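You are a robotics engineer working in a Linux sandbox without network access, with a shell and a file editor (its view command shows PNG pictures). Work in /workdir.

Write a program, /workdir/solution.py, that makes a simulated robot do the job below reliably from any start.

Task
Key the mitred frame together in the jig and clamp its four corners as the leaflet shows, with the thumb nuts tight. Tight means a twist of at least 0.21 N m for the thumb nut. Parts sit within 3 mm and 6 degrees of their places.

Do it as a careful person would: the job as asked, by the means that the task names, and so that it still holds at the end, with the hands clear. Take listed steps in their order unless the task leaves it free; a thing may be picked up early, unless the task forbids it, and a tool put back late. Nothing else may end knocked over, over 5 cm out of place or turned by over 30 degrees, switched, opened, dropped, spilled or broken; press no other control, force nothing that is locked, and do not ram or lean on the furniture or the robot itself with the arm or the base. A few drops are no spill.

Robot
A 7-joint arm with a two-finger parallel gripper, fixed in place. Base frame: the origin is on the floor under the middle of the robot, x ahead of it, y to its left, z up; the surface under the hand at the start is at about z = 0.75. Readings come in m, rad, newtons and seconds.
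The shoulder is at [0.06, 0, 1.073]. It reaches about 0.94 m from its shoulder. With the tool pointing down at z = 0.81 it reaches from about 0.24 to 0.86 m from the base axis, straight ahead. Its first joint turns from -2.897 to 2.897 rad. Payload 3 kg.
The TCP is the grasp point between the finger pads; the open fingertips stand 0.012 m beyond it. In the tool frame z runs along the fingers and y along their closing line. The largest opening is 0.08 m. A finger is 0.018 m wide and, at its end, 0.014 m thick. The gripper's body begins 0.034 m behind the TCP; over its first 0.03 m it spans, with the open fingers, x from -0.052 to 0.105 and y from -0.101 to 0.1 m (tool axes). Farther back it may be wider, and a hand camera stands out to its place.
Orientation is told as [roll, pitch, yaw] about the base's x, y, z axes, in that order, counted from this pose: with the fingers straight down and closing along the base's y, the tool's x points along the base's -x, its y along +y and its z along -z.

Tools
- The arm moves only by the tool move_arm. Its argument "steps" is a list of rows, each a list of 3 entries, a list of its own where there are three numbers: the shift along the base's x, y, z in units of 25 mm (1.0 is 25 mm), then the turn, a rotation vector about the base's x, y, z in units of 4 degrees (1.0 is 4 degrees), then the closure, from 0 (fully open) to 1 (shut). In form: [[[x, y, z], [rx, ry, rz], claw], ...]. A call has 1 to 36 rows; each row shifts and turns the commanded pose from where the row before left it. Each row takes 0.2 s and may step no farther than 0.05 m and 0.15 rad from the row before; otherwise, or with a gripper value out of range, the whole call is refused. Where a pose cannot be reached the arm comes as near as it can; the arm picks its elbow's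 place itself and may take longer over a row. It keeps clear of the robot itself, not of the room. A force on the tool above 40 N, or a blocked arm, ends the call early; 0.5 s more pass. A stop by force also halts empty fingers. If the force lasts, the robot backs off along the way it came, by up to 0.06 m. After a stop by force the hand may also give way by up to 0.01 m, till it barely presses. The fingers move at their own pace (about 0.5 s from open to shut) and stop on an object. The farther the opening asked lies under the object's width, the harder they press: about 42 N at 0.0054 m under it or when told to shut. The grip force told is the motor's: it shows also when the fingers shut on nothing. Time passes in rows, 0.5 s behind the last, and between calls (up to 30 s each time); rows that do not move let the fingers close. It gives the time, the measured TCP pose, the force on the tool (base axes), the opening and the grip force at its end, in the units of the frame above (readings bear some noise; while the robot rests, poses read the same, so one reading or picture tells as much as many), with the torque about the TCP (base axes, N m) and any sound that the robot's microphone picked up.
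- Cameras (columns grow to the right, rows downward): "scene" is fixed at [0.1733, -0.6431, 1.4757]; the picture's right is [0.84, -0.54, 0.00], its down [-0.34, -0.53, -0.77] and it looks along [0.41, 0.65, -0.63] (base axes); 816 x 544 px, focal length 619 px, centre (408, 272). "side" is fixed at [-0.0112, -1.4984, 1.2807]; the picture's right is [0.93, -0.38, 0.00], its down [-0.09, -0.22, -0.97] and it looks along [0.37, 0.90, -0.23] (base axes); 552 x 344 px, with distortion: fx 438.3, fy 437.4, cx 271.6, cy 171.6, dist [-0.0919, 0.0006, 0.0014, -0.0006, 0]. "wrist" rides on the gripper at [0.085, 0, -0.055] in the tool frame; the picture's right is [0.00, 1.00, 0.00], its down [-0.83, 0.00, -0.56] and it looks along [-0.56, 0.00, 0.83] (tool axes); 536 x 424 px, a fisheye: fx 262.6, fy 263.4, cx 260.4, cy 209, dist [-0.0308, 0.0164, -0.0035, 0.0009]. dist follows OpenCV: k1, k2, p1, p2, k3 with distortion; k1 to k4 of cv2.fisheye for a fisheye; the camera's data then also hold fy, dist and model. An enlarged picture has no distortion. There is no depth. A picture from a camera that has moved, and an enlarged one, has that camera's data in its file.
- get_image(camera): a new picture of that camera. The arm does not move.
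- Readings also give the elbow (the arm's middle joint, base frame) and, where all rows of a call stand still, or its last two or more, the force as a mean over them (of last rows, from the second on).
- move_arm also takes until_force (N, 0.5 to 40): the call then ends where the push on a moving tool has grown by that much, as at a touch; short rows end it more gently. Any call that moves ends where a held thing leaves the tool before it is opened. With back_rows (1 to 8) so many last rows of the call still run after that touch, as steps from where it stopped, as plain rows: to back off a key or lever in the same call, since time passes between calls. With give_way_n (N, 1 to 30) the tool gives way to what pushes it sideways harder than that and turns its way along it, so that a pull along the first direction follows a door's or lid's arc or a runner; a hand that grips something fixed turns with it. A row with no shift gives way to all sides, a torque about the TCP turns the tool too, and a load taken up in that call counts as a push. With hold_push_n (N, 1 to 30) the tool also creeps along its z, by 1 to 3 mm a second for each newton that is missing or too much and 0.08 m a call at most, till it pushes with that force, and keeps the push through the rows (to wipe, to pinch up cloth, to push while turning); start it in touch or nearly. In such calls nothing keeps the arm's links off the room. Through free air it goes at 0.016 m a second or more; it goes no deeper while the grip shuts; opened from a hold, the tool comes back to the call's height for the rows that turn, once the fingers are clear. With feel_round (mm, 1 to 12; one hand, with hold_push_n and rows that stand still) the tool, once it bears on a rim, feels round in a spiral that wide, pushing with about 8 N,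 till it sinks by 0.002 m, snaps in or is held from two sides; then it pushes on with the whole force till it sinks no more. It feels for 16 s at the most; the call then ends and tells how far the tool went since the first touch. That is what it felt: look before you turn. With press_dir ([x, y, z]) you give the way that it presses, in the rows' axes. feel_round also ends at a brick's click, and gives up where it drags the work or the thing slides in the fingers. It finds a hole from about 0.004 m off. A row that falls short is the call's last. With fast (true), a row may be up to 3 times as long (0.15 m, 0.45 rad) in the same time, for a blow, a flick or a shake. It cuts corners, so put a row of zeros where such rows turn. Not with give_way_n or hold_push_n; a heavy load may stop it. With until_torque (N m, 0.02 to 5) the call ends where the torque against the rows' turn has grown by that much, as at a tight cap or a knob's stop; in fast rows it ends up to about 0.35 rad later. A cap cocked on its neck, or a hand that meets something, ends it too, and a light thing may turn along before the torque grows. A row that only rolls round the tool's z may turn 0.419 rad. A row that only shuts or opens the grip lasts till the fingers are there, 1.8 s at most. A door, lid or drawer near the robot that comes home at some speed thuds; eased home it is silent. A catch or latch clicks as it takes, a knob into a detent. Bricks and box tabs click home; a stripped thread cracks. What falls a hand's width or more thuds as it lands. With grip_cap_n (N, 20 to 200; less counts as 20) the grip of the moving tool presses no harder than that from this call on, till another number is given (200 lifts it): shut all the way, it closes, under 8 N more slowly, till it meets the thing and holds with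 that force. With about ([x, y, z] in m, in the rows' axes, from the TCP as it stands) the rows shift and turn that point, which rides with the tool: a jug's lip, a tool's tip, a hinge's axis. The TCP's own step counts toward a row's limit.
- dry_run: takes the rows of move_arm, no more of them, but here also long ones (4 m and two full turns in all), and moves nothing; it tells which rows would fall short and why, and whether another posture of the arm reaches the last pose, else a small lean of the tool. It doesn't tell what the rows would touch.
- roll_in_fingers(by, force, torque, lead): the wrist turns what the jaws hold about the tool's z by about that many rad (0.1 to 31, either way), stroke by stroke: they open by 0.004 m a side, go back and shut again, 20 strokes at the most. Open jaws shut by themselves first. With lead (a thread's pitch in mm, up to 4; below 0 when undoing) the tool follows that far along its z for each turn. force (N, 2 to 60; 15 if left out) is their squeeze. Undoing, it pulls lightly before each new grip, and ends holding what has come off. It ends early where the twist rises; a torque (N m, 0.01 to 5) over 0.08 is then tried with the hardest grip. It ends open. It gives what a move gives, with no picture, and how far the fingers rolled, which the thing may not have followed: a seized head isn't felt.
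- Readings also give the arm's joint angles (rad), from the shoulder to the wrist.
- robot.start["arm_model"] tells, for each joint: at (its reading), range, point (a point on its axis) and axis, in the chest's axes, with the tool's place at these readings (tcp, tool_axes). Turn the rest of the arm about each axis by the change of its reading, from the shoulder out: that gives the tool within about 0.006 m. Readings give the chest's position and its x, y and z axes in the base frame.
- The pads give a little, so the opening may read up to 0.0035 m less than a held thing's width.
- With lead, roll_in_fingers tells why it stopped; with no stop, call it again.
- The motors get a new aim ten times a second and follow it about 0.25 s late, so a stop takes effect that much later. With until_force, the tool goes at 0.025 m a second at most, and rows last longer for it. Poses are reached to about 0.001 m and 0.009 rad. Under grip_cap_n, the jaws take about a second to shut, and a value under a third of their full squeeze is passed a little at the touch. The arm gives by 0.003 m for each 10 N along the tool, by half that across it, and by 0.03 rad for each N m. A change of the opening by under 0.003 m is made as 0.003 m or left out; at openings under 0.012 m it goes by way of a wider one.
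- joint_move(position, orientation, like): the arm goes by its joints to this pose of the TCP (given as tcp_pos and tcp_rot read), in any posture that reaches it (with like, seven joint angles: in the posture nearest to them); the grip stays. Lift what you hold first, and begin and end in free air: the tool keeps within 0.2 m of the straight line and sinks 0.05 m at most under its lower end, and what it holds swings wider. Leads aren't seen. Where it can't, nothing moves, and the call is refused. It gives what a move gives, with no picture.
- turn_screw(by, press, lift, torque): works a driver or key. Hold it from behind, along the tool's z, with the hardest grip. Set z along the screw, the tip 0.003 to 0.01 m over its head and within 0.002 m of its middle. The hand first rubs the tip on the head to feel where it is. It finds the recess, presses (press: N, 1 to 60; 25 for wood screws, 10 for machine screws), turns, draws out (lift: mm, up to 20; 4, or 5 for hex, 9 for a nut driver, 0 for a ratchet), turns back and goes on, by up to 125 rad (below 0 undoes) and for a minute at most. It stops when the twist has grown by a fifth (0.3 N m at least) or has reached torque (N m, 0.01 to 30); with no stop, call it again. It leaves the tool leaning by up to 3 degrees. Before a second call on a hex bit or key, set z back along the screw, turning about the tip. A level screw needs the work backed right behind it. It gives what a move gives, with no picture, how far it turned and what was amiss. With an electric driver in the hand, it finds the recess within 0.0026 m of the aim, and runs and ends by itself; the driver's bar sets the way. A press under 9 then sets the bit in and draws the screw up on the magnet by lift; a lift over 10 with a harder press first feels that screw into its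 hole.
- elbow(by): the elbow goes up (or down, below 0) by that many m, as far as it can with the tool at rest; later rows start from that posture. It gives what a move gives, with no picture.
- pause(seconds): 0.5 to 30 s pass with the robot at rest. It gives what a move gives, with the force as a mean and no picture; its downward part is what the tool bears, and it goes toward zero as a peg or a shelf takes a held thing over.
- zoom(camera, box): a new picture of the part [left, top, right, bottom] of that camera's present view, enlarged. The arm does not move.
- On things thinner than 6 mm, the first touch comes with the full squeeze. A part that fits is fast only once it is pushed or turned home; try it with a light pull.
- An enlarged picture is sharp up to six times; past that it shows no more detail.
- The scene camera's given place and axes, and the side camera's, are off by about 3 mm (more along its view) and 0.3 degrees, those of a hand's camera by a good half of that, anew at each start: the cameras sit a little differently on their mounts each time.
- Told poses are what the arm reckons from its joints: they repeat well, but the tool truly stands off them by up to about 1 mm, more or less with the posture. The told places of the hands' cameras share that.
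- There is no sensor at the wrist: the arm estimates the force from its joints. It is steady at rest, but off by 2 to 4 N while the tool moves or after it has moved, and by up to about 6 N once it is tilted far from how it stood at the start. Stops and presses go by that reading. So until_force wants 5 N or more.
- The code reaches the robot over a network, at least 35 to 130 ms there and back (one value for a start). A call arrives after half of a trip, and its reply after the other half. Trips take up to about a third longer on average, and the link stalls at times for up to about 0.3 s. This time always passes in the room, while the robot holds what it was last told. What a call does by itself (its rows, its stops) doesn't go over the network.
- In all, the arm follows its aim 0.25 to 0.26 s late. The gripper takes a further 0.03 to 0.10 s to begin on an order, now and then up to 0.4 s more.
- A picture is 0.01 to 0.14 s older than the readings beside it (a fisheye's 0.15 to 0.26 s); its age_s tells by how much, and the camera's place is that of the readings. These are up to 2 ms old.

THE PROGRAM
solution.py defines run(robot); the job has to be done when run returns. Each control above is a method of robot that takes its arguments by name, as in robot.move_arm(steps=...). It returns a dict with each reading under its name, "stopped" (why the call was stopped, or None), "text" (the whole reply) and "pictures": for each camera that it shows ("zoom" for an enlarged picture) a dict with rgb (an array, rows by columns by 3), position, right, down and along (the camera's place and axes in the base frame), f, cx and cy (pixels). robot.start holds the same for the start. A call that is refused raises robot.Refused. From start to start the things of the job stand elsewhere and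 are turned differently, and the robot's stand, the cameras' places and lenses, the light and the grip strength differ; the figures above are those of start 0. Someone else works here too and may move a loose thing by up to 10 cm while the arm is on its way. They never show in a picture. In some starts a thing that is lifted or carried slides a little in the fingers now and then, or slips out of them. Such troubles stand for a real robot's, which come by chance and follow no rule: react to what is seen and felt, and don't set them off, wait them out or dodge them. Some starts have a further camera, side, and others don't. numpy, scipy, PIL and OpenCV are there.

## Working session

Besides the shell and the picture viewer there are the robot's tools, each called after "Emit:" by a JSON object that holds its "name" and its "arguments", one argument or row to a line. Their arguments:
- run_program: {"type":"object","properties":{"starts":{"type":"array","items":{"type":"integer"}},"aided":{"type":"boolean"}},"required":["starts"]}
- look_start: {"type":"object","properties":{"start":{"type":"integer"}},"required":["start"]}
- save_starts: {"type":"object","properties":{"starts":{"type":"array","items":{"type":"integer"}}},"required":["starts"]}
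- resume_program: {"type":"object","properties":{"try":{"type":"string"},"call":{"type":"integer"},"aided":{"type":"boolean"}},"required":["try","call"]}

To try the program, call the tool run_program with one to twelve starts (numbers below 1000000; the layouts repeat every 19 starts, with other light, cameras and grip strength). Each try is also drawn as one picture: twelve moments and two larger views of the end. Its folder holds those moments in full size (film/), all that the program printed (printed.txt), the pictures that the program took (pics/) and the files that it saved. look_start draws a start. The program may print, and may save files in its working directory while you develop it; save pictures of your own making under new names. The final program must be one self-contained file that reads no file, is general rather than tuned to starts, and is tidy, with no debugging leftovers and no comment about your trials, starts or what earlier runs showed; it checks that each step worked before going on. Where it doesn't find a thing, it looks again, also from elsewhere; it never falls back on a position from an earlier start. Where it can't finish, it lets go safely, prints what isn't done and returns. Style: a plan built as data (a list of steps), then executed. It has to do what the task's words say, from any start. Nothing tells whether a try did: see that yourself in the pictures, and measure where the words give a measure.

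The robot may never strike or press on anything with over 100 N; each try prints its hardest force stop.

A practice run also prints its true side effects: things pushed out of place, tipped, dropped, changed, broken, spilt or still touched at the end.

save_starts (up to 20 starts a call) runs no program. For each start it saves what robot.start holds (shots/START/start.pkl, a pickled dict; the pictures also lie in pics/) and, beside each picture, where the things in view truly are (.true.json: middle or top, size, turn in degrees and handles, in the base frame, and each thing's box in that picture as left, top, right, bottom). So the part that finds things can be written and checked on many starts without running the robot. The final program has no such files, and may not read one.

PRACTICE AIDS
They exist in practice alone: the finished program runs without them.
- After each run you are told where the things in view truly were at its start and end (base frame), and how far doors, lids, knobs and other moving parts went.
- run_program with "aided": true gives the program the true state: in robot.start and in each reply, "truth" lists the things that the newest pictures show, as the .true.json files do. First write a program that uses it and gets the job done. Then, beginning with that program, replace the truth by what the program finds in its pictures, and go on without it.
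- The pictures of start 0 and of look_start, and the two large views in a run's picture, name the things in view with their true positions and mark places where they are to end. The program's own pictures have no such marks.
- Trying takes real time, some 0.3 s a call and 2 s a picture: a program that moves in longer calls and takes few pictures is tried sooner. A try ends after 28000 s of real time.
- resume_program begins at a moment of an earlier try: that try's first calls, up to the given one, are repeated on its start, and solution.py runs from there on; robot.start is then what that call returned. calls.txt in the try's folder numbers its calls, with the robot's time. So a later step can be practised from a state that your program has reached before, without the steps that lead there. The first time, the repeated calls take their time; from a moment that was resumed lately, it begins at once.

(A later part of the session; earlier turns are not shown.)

```bash
cd /workdir; cat src/a_geom.py src/b_parts.py
```

```text
import itertools
from dataclasses import dataclass
from functools import cached_property
from typing import Callable

import cv2
import numpy as np
from scipy import ndimage
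from scipy.spatial import cKDTree
from scipy.spatial.transform import Rotation

MM = 1e-3
DEG = np.pi / 180
UP = np.array([0.0, 0.0, 1.0])


# --------------------------------------------------------------------------- poses

def turn(vector):
    """The rotation matrix of a rotation vector."""
    return cv2.Rodrigues(np.asarray(vector, float))[0]


def turn_between(a, b):
    """The rotation vector, in base axes, that takes pose a to pose b."""
    return Rotation.from_matrix(b[:3, :3] @ a[:3, :3].T).as_rotvec()


def turn_onto(a, b):
    """The least rotation vector that takes one unit vector to another."""
    axis = np.cross(a, b)
    return axis / max(np.linalg.norm(axis), 1e-9) * np.arccos(np.clip(a @ b, -1, 1))


def frame(place=(0, 0, 0), axes=None):
    pose = np.eye(4)
    pose[:3, 3] = place
    if axes is not None:
        pose[:3, :3] = axes
    return pose


def flat(x, y, z, yaw=0.0):
    return frame((x, y, z), turn((0, 0, yaw)))


def inverse(pose):
    return frame(-pose[:3, :3].T @ pose[:3, 3], pose[:3, :3].T)


def carry(pose, points):
    return np.asarray(points) @ pose[:3, :3].T + pose[:3, 3]


def shifted(pose, by):
    return frame(pose[:3, 3] + by, pose[:3, :3])


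def raised(pose, by):
    return shifted(pose, UP * by)


def yaw_of(pose):
    return np.arctan2(pose[1, 0], pose[0, 0])


def wrap(angle, period=2 * np.pi):
    return (angle + period / 2) % period - period / 2


def unit(vectors):
    return vectors / np.linalg.norm(vectors, axis=-1, keepdims=True)


def grid(*axes):
    return np.stack(np.meshgrid(*axes, indexing="ij"), -1).reshape(-1, len(axes))


def span(half, step):
    count = int(round(half / step))
    return np.arange(-count, count + 1) * step


# --------------------------------------------------------------------------- shapes

@dataclass
class Prism:
    """An upright prism over a polygon. A bore has edges but hides nothing."""
    outline: np.ndarray
    low: float
    high: float
    smooth: bool = False
    bore: bool = False

    def __post_init__(self):
        outline = np.asarray(self.outline, float)
        x, y = outline.T
        anticlockwise = x @ np.roll(y, -1) > y @ np.roll(x, -1)
        self.outline = outline if anticlockwise != self.bore else outline[::-1]
        self.sides = np.roll(self.outline, -1, 0) - self.outline

    def crossings(self, starts, ways):
        """Where each ray of the plane crosses each side (in units of its way), or NaN."""
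        sx, sy = self.sides.T
        wx, wy = self.outline[:, 0] - starts[:, :1], self.outline[:, 1] - starts[:, 1:2]
        below = ways[:, :1] * sy - ways[:, 1:2] * sx + 1e-18
        along, on_side = (wx * sy - wy * sx) / below, (wx * ways[:, 1:2] - wy * ways[:, :1]) / below
        return np.where((on_side >= 0) & (on_side < 1) & (along > 0), along, np.nan)

    def holds(self, points):
        hits = self.crossings(points[:, :2], np.tile([0.8, 0.61], (len(points), 1)))
        return (np.isfinite(hits).sum(1) % 2 == 1) & (points[:, 2] > self.low) & (points[:, 2] < self.high)

    def hides(self, points, eye):
        ways = eye - points
        ends = (np.array([self.low + 2e-5, self.high - 2e-5]) - points[:, 2:]) / (ways[:, 2:] + 1e-12)
        first, last = ends.min(1).clip(0, 1), ends.max(1).clip(0, 1)
        hits = self.crossings(points[:, :2] + ways[:, :2] * first[:, None], ways[:, :2] * (last - first)[:, None])
        return (last > first) & ((hits < 1).any(1) | (np.isfinite(hits).sum(1) % 2 == 1))

    def edges(self, step):
        """Rows of: point, direction, the normals of the two faces there, and whether it is a sharp edge."""
        normals = np.c_[unit(self.sides)[:, ::-1] * [1, -1], np.zeros(len(self.sides))]
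        rows = []
        for i, (corner, side) in enumerate(zip(self.outline, self.sides)):
            count = max(1, int(np.linalg.norm(side) / step))
            for share in (np.arange(count) + 0.5) / count:
                for z, cap in ((self.low, -UP), (self.high, UP)):
                    rows.append([*(corner + side * share), z, *unit(side), 0, *normals[i], *cap, 1])
            count = 0 if self.bore else int((self.high - self.low) / step)
            for share in (np.arange(count) + 0.5) / max(count, 1):
                z = self.low + (self.high - self.low) * share
                rows.append([*corner, z, *UP, *normals[i], *normals[i - 1], not self.smooth])
        return np.array(rows)


class Shape:
    """A rigid body made of prisms, with points strewn along its edges, which are rounded a little."""

    def __init__(self, prisms, step=2 * MM, rounding=0.0):
        self.rounding = rounding
        self.solids = [prism for prism in prisms if not prism.bore]
        rows = []
        for prism in prisms:
            edges = prism.edges(step)
            beyond = edges[:, :3] + (edges[:, 9:12] - edges[:, 6:9]) * 0.1 * MM
            flush = self.holds(beyond) & (edges[:, 5] == 0)
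            rows.append(edges[~flush])
        self.points, self.directions, self.face_a, self.face_b, sharp = np.split(np.vstack(rows), [3, 6, 9, 12], 1)
        self.sharp = sharp[:, 0] > 0
        self.corners = np.array([(*corner, z) for prism in self.solids
                                 for corner in prism.outline for z in (prism.low, prism.high)])
        self.extents = np.c_[self.corners.min(0), self.corners.max(0)]
        self.middle = self.extents.mean(1)
        self.radius = np.linalg.norm(self.corners - self.middle, axis=1).max()

    @cached_property
    def bulk(self):
        """Points along its edges and all through it."""
        inside = grid(*(np.linspace(low + 1e-4, high - 1e-4, int((high - low) / (8 * MM)) + 2)
                        for low, high in self.extents))
        return np.vstack([self.points, inside[self.holds(inside)]])

    def holds(self, points):
        return np.any([prism.holds(points) for prism in self.solids], 0)

    def hides(self, points, eye):
        """Which of the points it hides from the eye."""
        ways = unit(eye - points)
        near = np.linalg.norm(np.cross(self.middle - points, ways), axis=1) < self.radius
        if near.any():
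            starts = points[near] + ways[near] * 0.5 * MM
            near[near] = np.any([prism.hides(starts, eye) for prism in self.solids], 0)
        return near

    def seen_from(self, eye):
        """The edge points that show from there, their directions, and which of them are on the outline."""
        to_eye = unit(eye - self.points)
        a, b = (to_eye * self.face_a).sum(1), (to_eye * self.face_b).sum(1)
        outline = (a > 0) != (b > 0)
        chosen = outline | ((np.minimum(a, b) > 0.12) & self.sharp)
        chosen[chosen] = ~self.hides(self.points[chosen], eye)
        face_a, face_b = self.face_a[chosen], self.face_b[chosen]
        to_axis = -(face_a + face_b) / (1 + (face_a * face_b).sum(1, keepdims=True))
        grazed = unit(face_a * abs(b[chosen, None]) + face_b * abs(a[chosen, None]))
        points = self.points[chosen] + (to_axis + grazed) * self.rounding
        return points, self.directions[chosen], outline[chosen]


def box(x, y, z):
    return Prism([(x[0], y[0]), (x[1], y[0]), (x[1], y[1]), (x[0], y[1])], *z)


def ring(radius, at=(0, 0), count=24):
    angles = np.arange(count) * 2 * np.pi / count
    return at + np.c_[np.cos(angles), np.sin(angles)] * np.reshape(radius, (-1, 1))


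def mirrored(half, axis):
    """A closed outline from one half of it and that half's mirror image."""
    half = np.array(half, float)
    other = half[::-1] * np.where(np.arange(2) == axis, -1, 1)
    return np.vstack([half, other[abs(other[:, axis]) > 1e-9]])


# --------------------------------------------------------------------------- the things of the job

TABLE = 0.75
PLATE = 18 * MM                      # the jig's thickness
FENCE = 5.4 * MM                     # how high its pad and its corner fences stand
FRAME = np.array([90, 120]) * MM     # half the frame's outer size
WIDTH, THICK = 36 * MM, 18 * MM      # the moulding's section
STUD = np.array([105.6, 135.6]) * MM
STUD_TOP = 41 * MM
HOLD_DOWN_TOP = 30 * MM
CORNERS = [np.array(signs) for signs in ((1, 1), (1, -1), (-1, 1), (-1, -1))]


def moulding(half_length):
    """Lies along x with its long side towards -y; each mitre has half of a key's slot."""
    along, inward = np.array([-1, 1]) / 2 ** 0.5, np.array([-1, -1]) / 2 ** 0.5
    middle = np.array([half_length - WIDTH / 2, 0])
    slot = [middle + (along * a + inward * b) * MM for a, b in ((-4.55, 0), (-8.7, 12.4), (8.7, 12.4), (4.55, 0))]
    half = [(half_length, -WIDTH / 2), *slot, (half_length - WIDTH, WIDTH / 2)]
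    return Shape([Prism(mirrored(half, 0), 0, THICK)], rounding=0.27 * MM)


def butterfly_key():
    half = np.array([(0, 4), (12, 8), (12, -8), (0, -4)]) * MM
    return Shape([Prism(mirrored(half, 0), 0, 28.75 * MM)], step=MM, rounding=0.65 * MM)


def hold_down():
    """Its bore is at the origin and its notch opens towards +x."""
    layers = (((32.5, 20), (12.5, 0), 0, 7.3), ((41.6, 20), (21.6, 0), 7.3, 18), ((41.6, 20), (37, 15.4), 18, 30))
    prisms = [Prism(mirrored([(-22, 20), tip, notch], 1) * MM, low * MM, high * MM) for tip, notch, low, high in layers]
    return Shape(prisms + [Prism(ring(4.7 * MM), 0, HOLD_DOWN_TOP, bore=True)], rounding=0.2 * MM)


def thumb_nut():
    lobes = 14.7 * MM + 1.4 * MM * np.cos(np.arange(72) * np.pi / 6)
    return Shape([Prism(ring(lobes, count=72), 6.3 * MM, 19 * MM, smooth=True),
                  Prism(ring(10 * MM), 0, 6.3 * MM, smooth=True),
                  Prism(ring(4.4 * MM), 0, 19 * MM, bore=True)], step=1.5 * MM)


def jig_prisms():
    """The pad and the corner fences, on the plate's top."""
    legs = [(0, 0), (0, -22.3), (5.4, -22.3), (5.4, 5.4), (-22.3, 5.4), (-22.3, 0)]
    fence = (FRAME + 0.5 * MM) + np.array(legs) * MM
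    x, y = FRAME - WIDTH - 0.5 * MM
    return [box((-x, x), (-y, y), (0, FENCE))] + [Prism(fence * signs, 0, FENCE) for signs in CORNERS]


JIG = Shape(jig_prisms())
JIG_PLATE = Shape([box((-0.145, 0.145), (-0.175, 0.175), (-PLATE, 0))], step=8 * MM)
STUDS = Shape([Prism(ring(4.3 * MM, STUD * signs, 12), 0, STUD_TOP, smooth=True) for signs in CORNERS])
LEAFLET = Shape([box((0, 2 * MM), (-0.21, 0.21), (0, 0.3))], step=6 * MM)
LEAFLET_LEAN = frame(axes=turn((0, 30 * DEG, 0)))
LEAFLET_FOOT = TABLE + 3.5 * MM


@dataclass(eq=False)
class Kind:
    name: str
    count: int
    shape: Shape
    colour: str
    period: float       # turned by this much about its upright axis, it is the same
    closing: float      # the bearing, in its own axes, of the line along which it is gripped
    width: float        # its size along that line
    grip_at: tuple      # the TCP's place in its own axes
    slides: tuple       # other grips, as shifts along the tool's x

    @property
    def two_sided(self):
        """Whether it is the same upside down."""
        return len(self.shape.solids) == 1

    @property
    def core(self):
        """How deep in its patch of colour its middle lies at the least."""
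        return np.ptp(self.shape.extents[:2], axis=1).min() - 26 * MM


LONG = Kind("long moulding", 2, moulding(FRAME[1]), "orange", 360 * DEG, 90 * DEG, WIDTH,
            (0, 0, 20 * MM), (15, 0, 30, -15, 45, -30, -45))
SHORT = Kind("short moulding", 2, moulding(FRAME[0]), "orange", 360 * DEG, 90 * DEG, WIDTH,
             (0, 0, 20 * MM), (0, 15, -15, 30, -30))
KEY = Kind("butterfly key", 4, butterfly_key(), "dark", 180 * DEG, 0, 24 * MM, (0, 0, 31.5 * MM), (0,))
HOLD_DOWN = Kind("hold-down", 4, hold_down(), "red", 360 * DEG, 90 * DEG, 40 * MM,
                 (4 * MM, 0, 27 * MM), (0, 8, -8))
NUT = Kind("thumb nut", 4, thumb_nut(), "dark", 60 * DEG, 90 * DEG, 28 * MM, (0, 0, 17 * MM), (0,))
KINDS = (LONG, SHORT, KEY, HOLD_DOWN, NUT)


@dataclass(eq=False)
class Part:
    kind: Kind
    pose: np.ndarray
    support: float = 0.0    # how much of its outline the last picture confirmed
    tried: tuple = ()       # where in its own axes grips on it have failed

    @property
    def body(self):
        return self.kind.shape, self.pose

    @property
    def middle(self):
        return carry(self.pose, self.kind.shape.middle)

    @property
    def bulk(self):
        return carry(self.pose, self.kind.shape.bulk)


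# --------------------------------------------------------------------------- the hand

FINGERS_DOWN = np.diag([-1.0, 1.0, -1.0])
FULL_OPENING = 0.08
FINGERTIP = 12 * MM
MOUNT = frame((0.085, 0, -0.055), turn((0, -np.arctan2(0.085, 0.125), 0)) @ turn((0, 0, np.pi / 2)))
PALM = np.array([((-24, 24), (-101, 101), (-62, -34)), ((-33, 33), (-104, 104), (-105, -62)),
                 ((-53, -24), (-25, 25), (-100, -40)), ((73, 112), (-15, 15), (-88, -46)),
                 ((33, 80), (-7, 7), (-110, -62)), ((-50, 50), (-95, 95), (-160, -105))]) * MM
FOREARM = np.array([((-150, 50), (-90, 90), (-52, 50))]) * MM    # from the wrist, with x away from the shoulder


def finger_boxes(opening):
    """The fingers' extents (x, y, z) in tool axes: first the two tips, then their two shanks."""
    return [np.array([(-wide, wide), sorted(side * (opening / MM / 2 + np.array(thick))), long]) * MM
            for wide, thick, long in ((9, (0, 14), (-9, 12)), (10.5, (5, 26), (-36, -9))) for side in (1, -1)]


def hand_shape(opening):
    """What the hand hides from its own camera."""
    grown = np.array([-1, 1]) * 1.2 * MM
    fingers = [box(*(extents + grown)) for extents in finger_boxes(opening)]
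    return Shape(fingers + [box((-0.021, 0.021), (-0.105, 0.105), (-0.06, -0.0355))], step=1)


def hand_boxes(opening):
    return np.array([*PALM, *finger_boxes(opening)])


# --------------------------------------------------------------------------- where the parts go

@dataclass(eq=False)
class Slot:
    name: str
    kind: Kind
    place: np.ndarray   # the part's pose in the jig's axes
    rim: float          # how far above its place the part can first strike something
    play: float         # how well it has to be lined up
    short: float = 2 * MM   # how far above its place it may stop when it is let down


def make_slots():
    """All slots, in the leaflet's order."""
    x, y = FRAME - WIDTH / 2
    eased = frame((0, -0.2 * MM, 0))
    slots = [Slot("far long moulding", LONG, flat(x, 0, 0, 90 * DEG) @ eased, FENCE, 0.5 * MM),
             Slot("near long moulding", LONG, flat(-x, 0, 0, -90 * DEG) @ eased, FENCE, 0.5 * MM),
             Slot("left short moulding", SHORT, flat(0, y, 0, 180 * DEG) @ eased, THICK, 0.5 * MM),
             Slot("right short moulding", SHORT, flat(0, -y, 0, 0) @ eased, THICK, 0.5 * MM)]
    for kind, at, z, yaw, rim, play in ((KEY, np.array([x, y]), 0, 90 * DEG, THICK, 0.35 * MM),
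                                        (HOLD_DOWN, STUD + 0.4 * MM, 0, 180 * DEG, STUD_TOP, 0.4 * MM),
                                        (NUT, STUD, HOLD_DOWN_TOP, 0, STUD_TOP - HOLD_DOWN_TOP, 0.4 * MM)):
        for signs, corner in zip(CORNERS, ("far left", "far right", "near left", "near right")):
            place = flat(*at * signs, z, np.arctan2(signs[1], signs[0]) + yaw)
            slots.append(Slot(f"{corner} {kind.name}", kind, place, rim, play, (9 if kind is NUT else 2) * MM))
    return slots


SLOTS = make_slots()
```

```bash
cd /workdir; cat src/c_vision.py
```

```text
# --------------------------------------------------------------------------- pictures

class View:
    """A picture and the camera that took it; the pose's axes are right, down and along."""

    def __init__(self, rgb, pose, focal, centre, fisheye=None, hand=None, opening=FULL_OPENING):
        self.rgb, self.pose, self.fisheye = rgb, pose, fisheye
        self.focal, self.centre = np.array(focal, float), np.array(centre, float)
        self.size = np.array(rgb.shape[1::-1])
        self.hand, self.opening = hand, opening
        self.blur = float(np.clip(0.6 + focal[0] / 3000, 0.7, 1.3))

    @property
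    def eye(self):
        return self.pose[:3, 3]

    @cached_property
    def smooth(self):
        return cv2.GaussianBlur(self.rgb.astype(np.float32), (0, 0), self.blur)

    @cached_property
    def grain(self):
        """The usual size of a slope in the picture where there is no edge."""
        return max(0.3, float(np.percentile(np.linalg.norm(np.diff(self.smooth[::5], axis=1), axis=2), 40)))

    @cached_property
    def fingers(self):
        return hand_shape(self.opening)

    def project(self, points):
        local = (np.asarray(points) - self.eye) @ self.pose[:3, :3]
        if self.fisheye is None:
            return local[..., :2] / np.maximum(local[..., 2:], 1e-4) * self.focal + self.centre
        off_axis = np.linalg.norm(local[..., :2], axis=-1, keepdims=True) + 1e-12
        angle = np.arctan2(off_axis, local[..., 2:]).clip(0, 1.6)
        bent = angle * np.polyval([*self.fisheye[::-1], 1], angle ** 2)
        return local[..., :2] / off_axis * bent * self.focal + self.centre

    def motion(self, points):
        """The points' pixels, and how these move (2 by 3) as the points do."""
        pixels = self.project(points)
        return pixels, np.stack([self.project(points + step) - pixels for step in np.eye(3) * 1e-5], -1) / 1e-5

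    def scale(self, point):
        """Pixels to the metre at a point."""
        return float(np.sqrt(np.prod(np.linalg.svd(self.motion(np.array([point]))[1][0], compute_uv=False))))

    def covers(self, points):
        pixels = self.project(points)
        inside = ((pixels > 4) & (pixels < self.size - 4)).all(-1)
        if self.fisheye is not None:
            inside &= np.linalg.norm((pixels - self.centre) / self.focal, axis=-1) < 1.0
        return inside

    def shows(self, points, hiders=()):
        """Which points are in the picture, with neither the hand nor a hider (shape, pose) before them."""
        seen = self.covers(points)
        for shape, pose in [*hiders, (self.fingers, self.hand)]:
            back = inverse(pose)
            seen[seen] = ~shape.hides(carry(back, points[seen]), carry(back, self.eye))
        return seen

    def edges(self, shape, pose, hiders=(), most=500, creases=True):
        """The body's edge points that show, their directions, and which of them are on its outline."""
        points, directions, outline = shape.seen_from(carry(inverse(pose), self.eye))
        points = carry(pose, points)
        keep = np.flatnonzero(self.shows(points, hiders) & (outline | creases))
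        keep = keep[np.linspace(0, len(keep) - 1, min(most, len(keep))).astype(int)]
        return points[keep], directions[keep] @ pose[:3, :3].T, outline[keep]


def sample(image, pixels):
    pixels = (pixels - 0.5).astype(np.float32)
    return cv2.remap(image, pixels[..., 0], pixels[..., 1], cv2.INTER_LINEAR, borderMode=cv2.BORDER_REPLICATE)


def across(motion, directions):
    """Unit vectors of the picture, along and across edges of these directions."""
    along = unit(np.einsum("nij,nj->ni", motion, directions) + 1e-12)
    return along, along[:, ::-1] * [1, -1]


# --------------------------------------------------------------------------- fitting shapes to pictures

@dataclass
class Marks:
    """Edge points of a model, each with how far along its normal the picture has that edge."""
    points: np.ndarray
    normals: np.ndarray
    offsets: np.ndarray     # NaN where no edge was found
    pixel: np.ndarray       # the size of a pixel there
    outline: np.ndarray

    def levers(self, pivot):
        """How the offsets change as the body shifts and turns in the pivot's axes."""
        axes = pivot[:3, :3]
        return np.c_[self.normals @ axes, np.cross(self.points - pivot[:3, 3], self.normals) @ axes]

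    @staticmethod
    def joined(several):
        return Marks(*(np.concatenate(column) for column in zip(*(vars(marks).values() for marks in several))))


def find_edges(view, points, directions, outline, reach):
    """Looks across each edge, as far as reach, for the picture's edge."""
    if not len(points):
        return Marks(points, points, np.zeros(0), np.zeros(0), outline)
    pixels, motion = view.motion(points)
    along, normal = across(motion, directions)
    gain = np.einsum("ni,nij->nj", normal, motion)
    pixel = 1 / np.linalg.norm(gain, axis=1)
    limit = np.clip(reach / pixel, 2.0, 40.0)[:, None]
    steps, asides = span(limit.max() + 4, 0.5), span(4.5, 1.5) * view.blur
    line = pixels[:, None] + normal[:, None] * steps[:, None]
    strips = np.array([sample(view.smooth, line + along[:, None] * aside) for aside in asides])
    profile, askew = strips.mean(0), np.linalg.norm(np.tensordot(asides / (asides @ asides), strips, 1), axis=2)
    slope = np.linalg.norm(profile[:, 2:] - profile[:, :-2], axis=2)
    before, here, after, steps = slope[:, 5:-7], slope[:, 6:-6], slope[:, 7:-5], steps[7:-7]
    clearness = here - np.minimum(slope[:, :-12], slope[:, 12:]) - 2 * askew[:, 7:-7]
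    peaks = (here >= before) & (here > after) & (clearness > 1.4 * view.grain) & (abs(steps) <= limit)
    merit = peaks * np.sqrt(abs(clearness)) * np.exp(-0.7 * (steps / limit) ** 2)
    best = (np.arange(len(points)), merit.argmax(1))
    finer = 0.25 * (before[best] - after[best]) / np.minimum(before[best] - 2 * here[best] + after[best], -1e-6)
    offsets = np.where(merit[best] > 0, (steps[best[1]] + finer) * pixel, np.nan)
    return Marks(points, gain * pixel[:, None], offsets, pixel, outline)


def settle_on(marks, levers, spread, so_far, reach):
    """The small move that lays the marks on their edges; it sets outliers aside and heeds the spread."""
    found = np.isfinite(marks.offsets)
    levers, offsets, pixel = levers[found] * spread, marks.offsets[found], marks.pixel[found]
    trust = np.where(marks.outline[found], 1, 0.3) / (0.4 * pixel + 0.05 * MM) ** 2 / 8
    so_far = so_far / np.maximum(spread, 1e-12)
    step = np.zeros(len(spread))
    for tolerance in np.geomspace(reach, max(reach / 4, 0.3 * MM), 6):
        weights = trust / (1 + ((offsets - levers @ step) / np.maximum(tolerance, 0.7 * pixel)) ** 2) ** 2
        normal = levers.T @ (levers * weights[:, None]) + np.eye(len(spread))
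        step = np.linalg.solve(normal, levers.T @ (weights * offsets) - so_far)
    return step * spread


def nudge(pivot, move):
    """The motion, in the base frame, of a shift and a turn that are given in the pivot's axes."""
    return pivot @ frame(move[:3], turn(move[3:])) @ inverse(pivot)


def leeway(x=0, y=0, z=0, roll=0, pitch=0, yaw=0):
    """How far a pose may be off, from mm and degrees."""
    return np.array([x * MM, y * MM, z * MM, roll * DEG, pitch * DEG, yaw * DEG])


def mark_bodies(views, bodies, hiders, reach, creases):
    return Marks.joined([find_edges(view, *view.edges(*body, [*hiders, *bodies[:i], *bodies[i + 1:]],
                                                      creases=creases), reach)
                         for view in views for i, body in enumerate(bodies)])


def support_of(views, bodies, hiders=()):
    """The share of the bodies' outline that the pictures confirm."""
    marks = mark_bodies(views, bodies, hiders, 0.8 * MM, False)
    close = abs(marks.offsets) < np.maximum(0.35 * MM, 0.9 * marks.pixel)
    return close.sum() / max(len(close), 25)


def fit(views, bodies, pivot, spread, hiders=(), reach=2 * MM):
    """The motion that lays the bodies (shape, pose), moved as one, on the pictures, and its support."""
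    move = np.zeros(6)
    for reach in [*np.geomspace(reach, 0.6 * MM, 4), 0.5 * MM]:
        moved = [(shape, nudge(pivot, move) @ pose) for shape, pose in bodies]
        marks = mark_bodies(views, moved, hiders, reach, reach < 0.7 * MM)
        move += settle_on(marks, marks.levers(shifted(pivot, pivot[:3, :3] @ move[:3])), spread, move, reach)
    motion = nudge(pivot, move)
    return motion, support_of(views, [(shape, motion @ pose) for shape, pose in bodies], hiders)


def edge_field(view, point, step):
    """For each pixel, twice the bearing of the edge there, as a vector that is the longer the clearer it is.

    It is blurred so that a search in such steps, near that point, misses no edge."""
    blur = step * view.scale(point)
    image = cv2.GaussianBlur(view.rgb.astype(np.float32), (0, 0), max(0.6, blur / 2))
    dy, dx = np.gradient(image, axis=(0, 1))
    xx, yy, xy = (dx * dx).sum(2), (dy * dy).sum(2), (dx * dy).sum(2)
    strength = xx + yy + (6 * view.grain / max(1.0, blur)) ** 2
    return cv2.GaussianBlur(np.dstack([(xx - yy) / strength, 2 * xy / strength]), (0, 0), max(0.5, blur / 2))


def scan(views, shape, poses, shifts, step, hiders=(), best=3):
    """Tries each pose at each shift against the pictures' edges; gives the best poses, each at its best shift."""
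    fields = [edge_field(view, carry(poses[0], shape.middle), step) for view in views]
    found = []
    for pose in poses:
        scores, count = np.zeros(len(shifts)), 0
        for view, field in zip(views, fields):
            points, directions, _ = view.edges(shape, pose, hiders, most=30 + 60 // len(views), creases=False)
            if len(points) >= 15:
                x, y = across(view.motion(points)[1], directions)[1].T
                there = sample(field, view.project(points + shifts[:, None]))
                scores += np.einsum("snk,nk->s", there, np.c_[x * x - y * y, 2 * x * y])
                count += len(points)
        if count:
            found.append((scores.max() / count, shifted(pose, shifts[scores.argmax()])))
    return [pose for _, pose in sorted(found, key=lambda entry: -entry[0])[:best]]


def fit_lying(views, shape, pose, hiders=(), reach=2 * MM):
    """Fits a body that keeps its height and lies as it does; gives (support, pose)."""
    pivot = frame(carry(pose, shape.middle))
    motion, support = fit(views, [(shape, pose)], pivot, leeway(5, 5, yaw=10), hiders, reach)
    return support, motion @ pose


def spun(shape, pose, angle):
    """The pose turned about the upright through the body's middle."""
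    return nudge(frame(carry(pose, shape.middle)), leeway(yaw=angle / DEG)) @ pose


def search_lying(view, shape, pose, shifts, swing, step, hiders=()):
    """Looks for a body at these shifts from a pose and within a swing of it; gives (support, pose)."""
    poses = [spun(shape, pose, angle) for angle in span(swing, 1.6 * step / shape.radius)]
    fits = [fit_lying([view], shape, guess, hiders, step) for guess in scan([view], shape, poses, shifts, step, hiders)]
    return max(fits, key=lambda entry: entry[0], default=(0.0, pose))


def fit_freely(views, shape, pose, hiders, reach):
    """Fits a body that may shift and turn every way; gives (support, pose)."""
    swing = 5 * MM / shape.radius / DEG
    motion, support = fit(views, [(shape, pose)], pose @ frame(shape.middle), leeway(4, 4, 4, 12, swing, swing),
                          hiders, reach)
    return support, motion @ pose


def attitudes(kind):
    """Rotations that cover all the ways in which a part can lie."""
    step = np.pi / 2 / max(6, round(kind.shape.radius / (7 * MM)))
    yaws = np.arange(0, 6.28, step)
    angles = [(yaw, tilt, spin)
              for tilt in np.arange(0, np.pi / (2 if kind.two_sided else 1) + step / 2, step)
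              for spin in np.linspace(0, kind.period, max(1, round(kind.period * np.sin(tilt) / step)), endpoint=False)
              for yaw in yaws]
    return Rotation.from_euler("ZYZ", angles).as_matrix()


def search_freely(views, kind, blob, middles, step, hiders):
    """Looks for a part, lying in any way, that fills a blob and has one of these middles; gives (support, pose)."""
    shape, axes, middle = kind.shape, attitudes(kind), blob.mean(0)
    misfit = np.linalg.norm(axes @ np.cov(shape.bulk.T) @ axes.transpose(0, 2, 1) - np.cov(blob.T), axis=(1, 2))
    poses = [frame(middle, attitude) @ frame(-shape.middle) for attitude in axes[np.argsort(misfit)[:1400]]]
    fits = [fit_freely(views, shape, guess, hiders, 1.3 * step)
            for guess in scan(views, shape, poses, middles - middle, step, hiders, best=20)]
    fits = [fit_freely(views, shape, pose, hiders, 2 * MM) for _, pose in sorted(fits, key=lambda entry: -entry[0])[:4]]
    return max(fits, key=lambda entry: entry[0], default=(0.0, poses[0]))


def square(half, step):
    return grid(span(half, step), span(half, step), [0])


def calibrate(views, jig):
    """The jig's pose and the hand camera's error, from pictures of the jig taken at several yaws."""
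    spread = np.r_[leeway(10, 10, 0.3, 0.05, 0.05, 5), leeway(2, 2, 2, 0.2, 0.2, 0.2)]
    told, move = [view.pose for view in views], np.zeros(12)
    for reach in [*np.geomspace(5 * MM, 0.6 * MM, 6), 0.6 * MM]:
        pose, error = nudge(jig, move[:6]) @ jig, frame(move[6:9], turn(move[9:]))
        for view, camera in zip(views, told):
            view.pose = camera @ error
        marks = [mark_bodies([view], [(JIG, pose)], [(STUDS, pose)], reach, False) for view in views]
        levers = np.vstack([np.c_[seen.levers(pose), -seen.levers(view.pose)] for seen, view in zip(marks, views)])
        move += settle_on(Marks.joined(marks), levers, spread, move, reach)
    return pose, error


# --------------------------------------------------------------------------- the table from above

class TopView(View):
    """A picture redrawn as if its camera looked straight down, with maps of the colours of the job."""
    CELL = 2 * MM

    def __init__(self, view, table_colour=None, reach=0.42):
        cells = int(2 * reach / self.CELL)
        depth = view.eye[2] - TABLE - 15 * MM
        ahead = view.pose[:3, 2] * [1, 1, 0] * 0.15
        middle = np.array([*view.eye[:2], TABLE + 15 * MM]) + ahead
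        offsets = (np.arange(cells) + 0.5 - cells / 2) * self.CELL
        self.ground = middle + np.dstack([*np.meshgrid(offsets, -offsets), np.zeros((cells, cells))])
        super().__init__(sample(view.rgb, view.project(self.ground)), frame(view.eye, np.diag([1.0, -1.0, -1.0])),
                         [depth / self.CELL] * 2, cells / 2 - ahead[:2] * [1, -1] / self.CELL,
                         hand=view.hand, opening=view.opening)
        self.source = view
        coarse = self.ground[2::4, 2::4]
        shown = view.shows(coarse.reshape(-1, 3)).reshape(coarse.shape[:2]).astype(np.uint8)
        self.valid = cv2.resize(cv2.erode(shown, np.ones((3, 3))), (cells, cells), interpolation=cv2.INTER_NEAREST) > 0
        self.logs = np.log(self.smooth + 8)
        self.table_colour = self.usual_colour() if table_colour is None else table_colour
        self.colours = self.sort_colours()

    def covers(self, points):
        return super().covers(points) & self.source.covers(points)

    def usual_colour(self):
        usual = self.valid & (self.logs[..., 0] - self.logs[..., 2] < 0.42)
        usual &= self.logs.mean(2) < np.percentile(self.logs.mean(2)[usual], 30) + 0.35
        return np.median(self.logs[usual], 0)

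    def sort_colours(self):
        """Each colour is judged against the table's own, which takes out the camera's cast."""
        logs = self.logs - self.table_colour
        light, redness, yellowness = logs.mean(2), logs[..., 0] - logs[..., 1], logs[..., 1] - logs[..., 2]
        colours = {"red": (redness > 0.42) & (yellowness < 0.45 * redness),
                   "orange": (redness > 0.17) & (yellowness > 0.22) & (yellowness > 0.6 * redness),
                   "green": redness < -0.2,
                   "white": (light > 0.42) & (abs(redness) < 0.2) & (yellowness < 0.14)}
        levels = np.clip(light * 60 + 128, 0, 255).astype(np.uint8)
        plain = self.valid & (light < 0.4) & ~colours["red"] & ~colours["orange"]
        around = cv2.medianBlur(np.where(plain, levels, 128).astype(np.uint8), 35)
        colours["dark"] = (levels < around - 15.0) & ~colours["red"] & ~colours["orange"]
        return {name: mask & self.valid for name, mask in colours.items()}

    def on_level(self, cells, z):
        """Where the rays through these cells meet a level."""
        return self.eye + (self.ground[cells] - self.eye) * (self.eye[2] - z) / (self.eye[2] - self.ground[0, 0, 2])

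    def footprint(self, bodies, margin=0.0):
        """The cells that bodies (shape, pose) cover in the picture."""
        mask = np.zeros(self.valid.shape, np.uint8)
        for shape, pose in bodies:
            for prism in shape.solids:
                corners = [(*corner, z) for corner in prism.outline for z in (prism.low, prism.high)]
                pixels = self.project(carry(pose, corners)).clip(-5000, 5000)
                cv2.fillConvexPoly(mask, cv2.convexHull(pixels.astype(np.int32)), 1)
        size = 2 * int(margin / self.CELL) + 1
        return cv2.dilate(mask, cv2.getStructuringElement(cv2.MORPH_ELLIPSE, (size, size))) > 0

    def patches(self, mask, least):
        """The connected patches of a mask that have at least this area, each as a mask, the largest first."""
        mask = cv2.morphologyEx(mask.astype(np.uint8), cv2.MORPH_OPEN, np.ones((3, 3)))
        count, labels, stats, _ = cv2.connectedComponentsWithStats(mask)
        areas = stats[:, cv2.CC_STAT_AREA] * self.CELL ** 2
        return [labels == k for k in sorted(range(1, count), key=lambda k: -areas[k]) if areas[k] >= least]


def carve(tops, masks, spot, size, step):
    """The blob in space, near a spot, that the masks of several views agree on, and where its middle may be."""
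    sides, heights = span(size + 0.04, step), np.arange(TABLE + 4 * MM, TABLE + 0.085, step)
    cells = grid(sides + spot[0], sides + spot[1], heights).reshape(len(sides), len(sides), -1, 3)
    votes = np.zeros(cells.shape[:3])
    for top, mask in zip(tops, masks):
        mask = cv2.morphologyEx(mask.astype(np.float32), cv2.MORPH_CLOSE, np.ones((5, 5)))
        votes += sample(mask, top.project(cells.reshape(len(sides), -1, 3))).reshape(votes.shape)
    if votes.max() < 1.9:
        return None
    labels, _ = ndimage.label(votes > votes.max() - 0.6)
    blob = cells[labels == 1 + np.bincount(labels.ravel(), minlength=2)[1:].argmax()]
    near = cells[votes > votes.max() - 1.6]
    return (blob, near[np.argsort(np.linalg.norm(near - blob.mean(0), axis=1))[:900]]) if len(blob) > 12 else None
```

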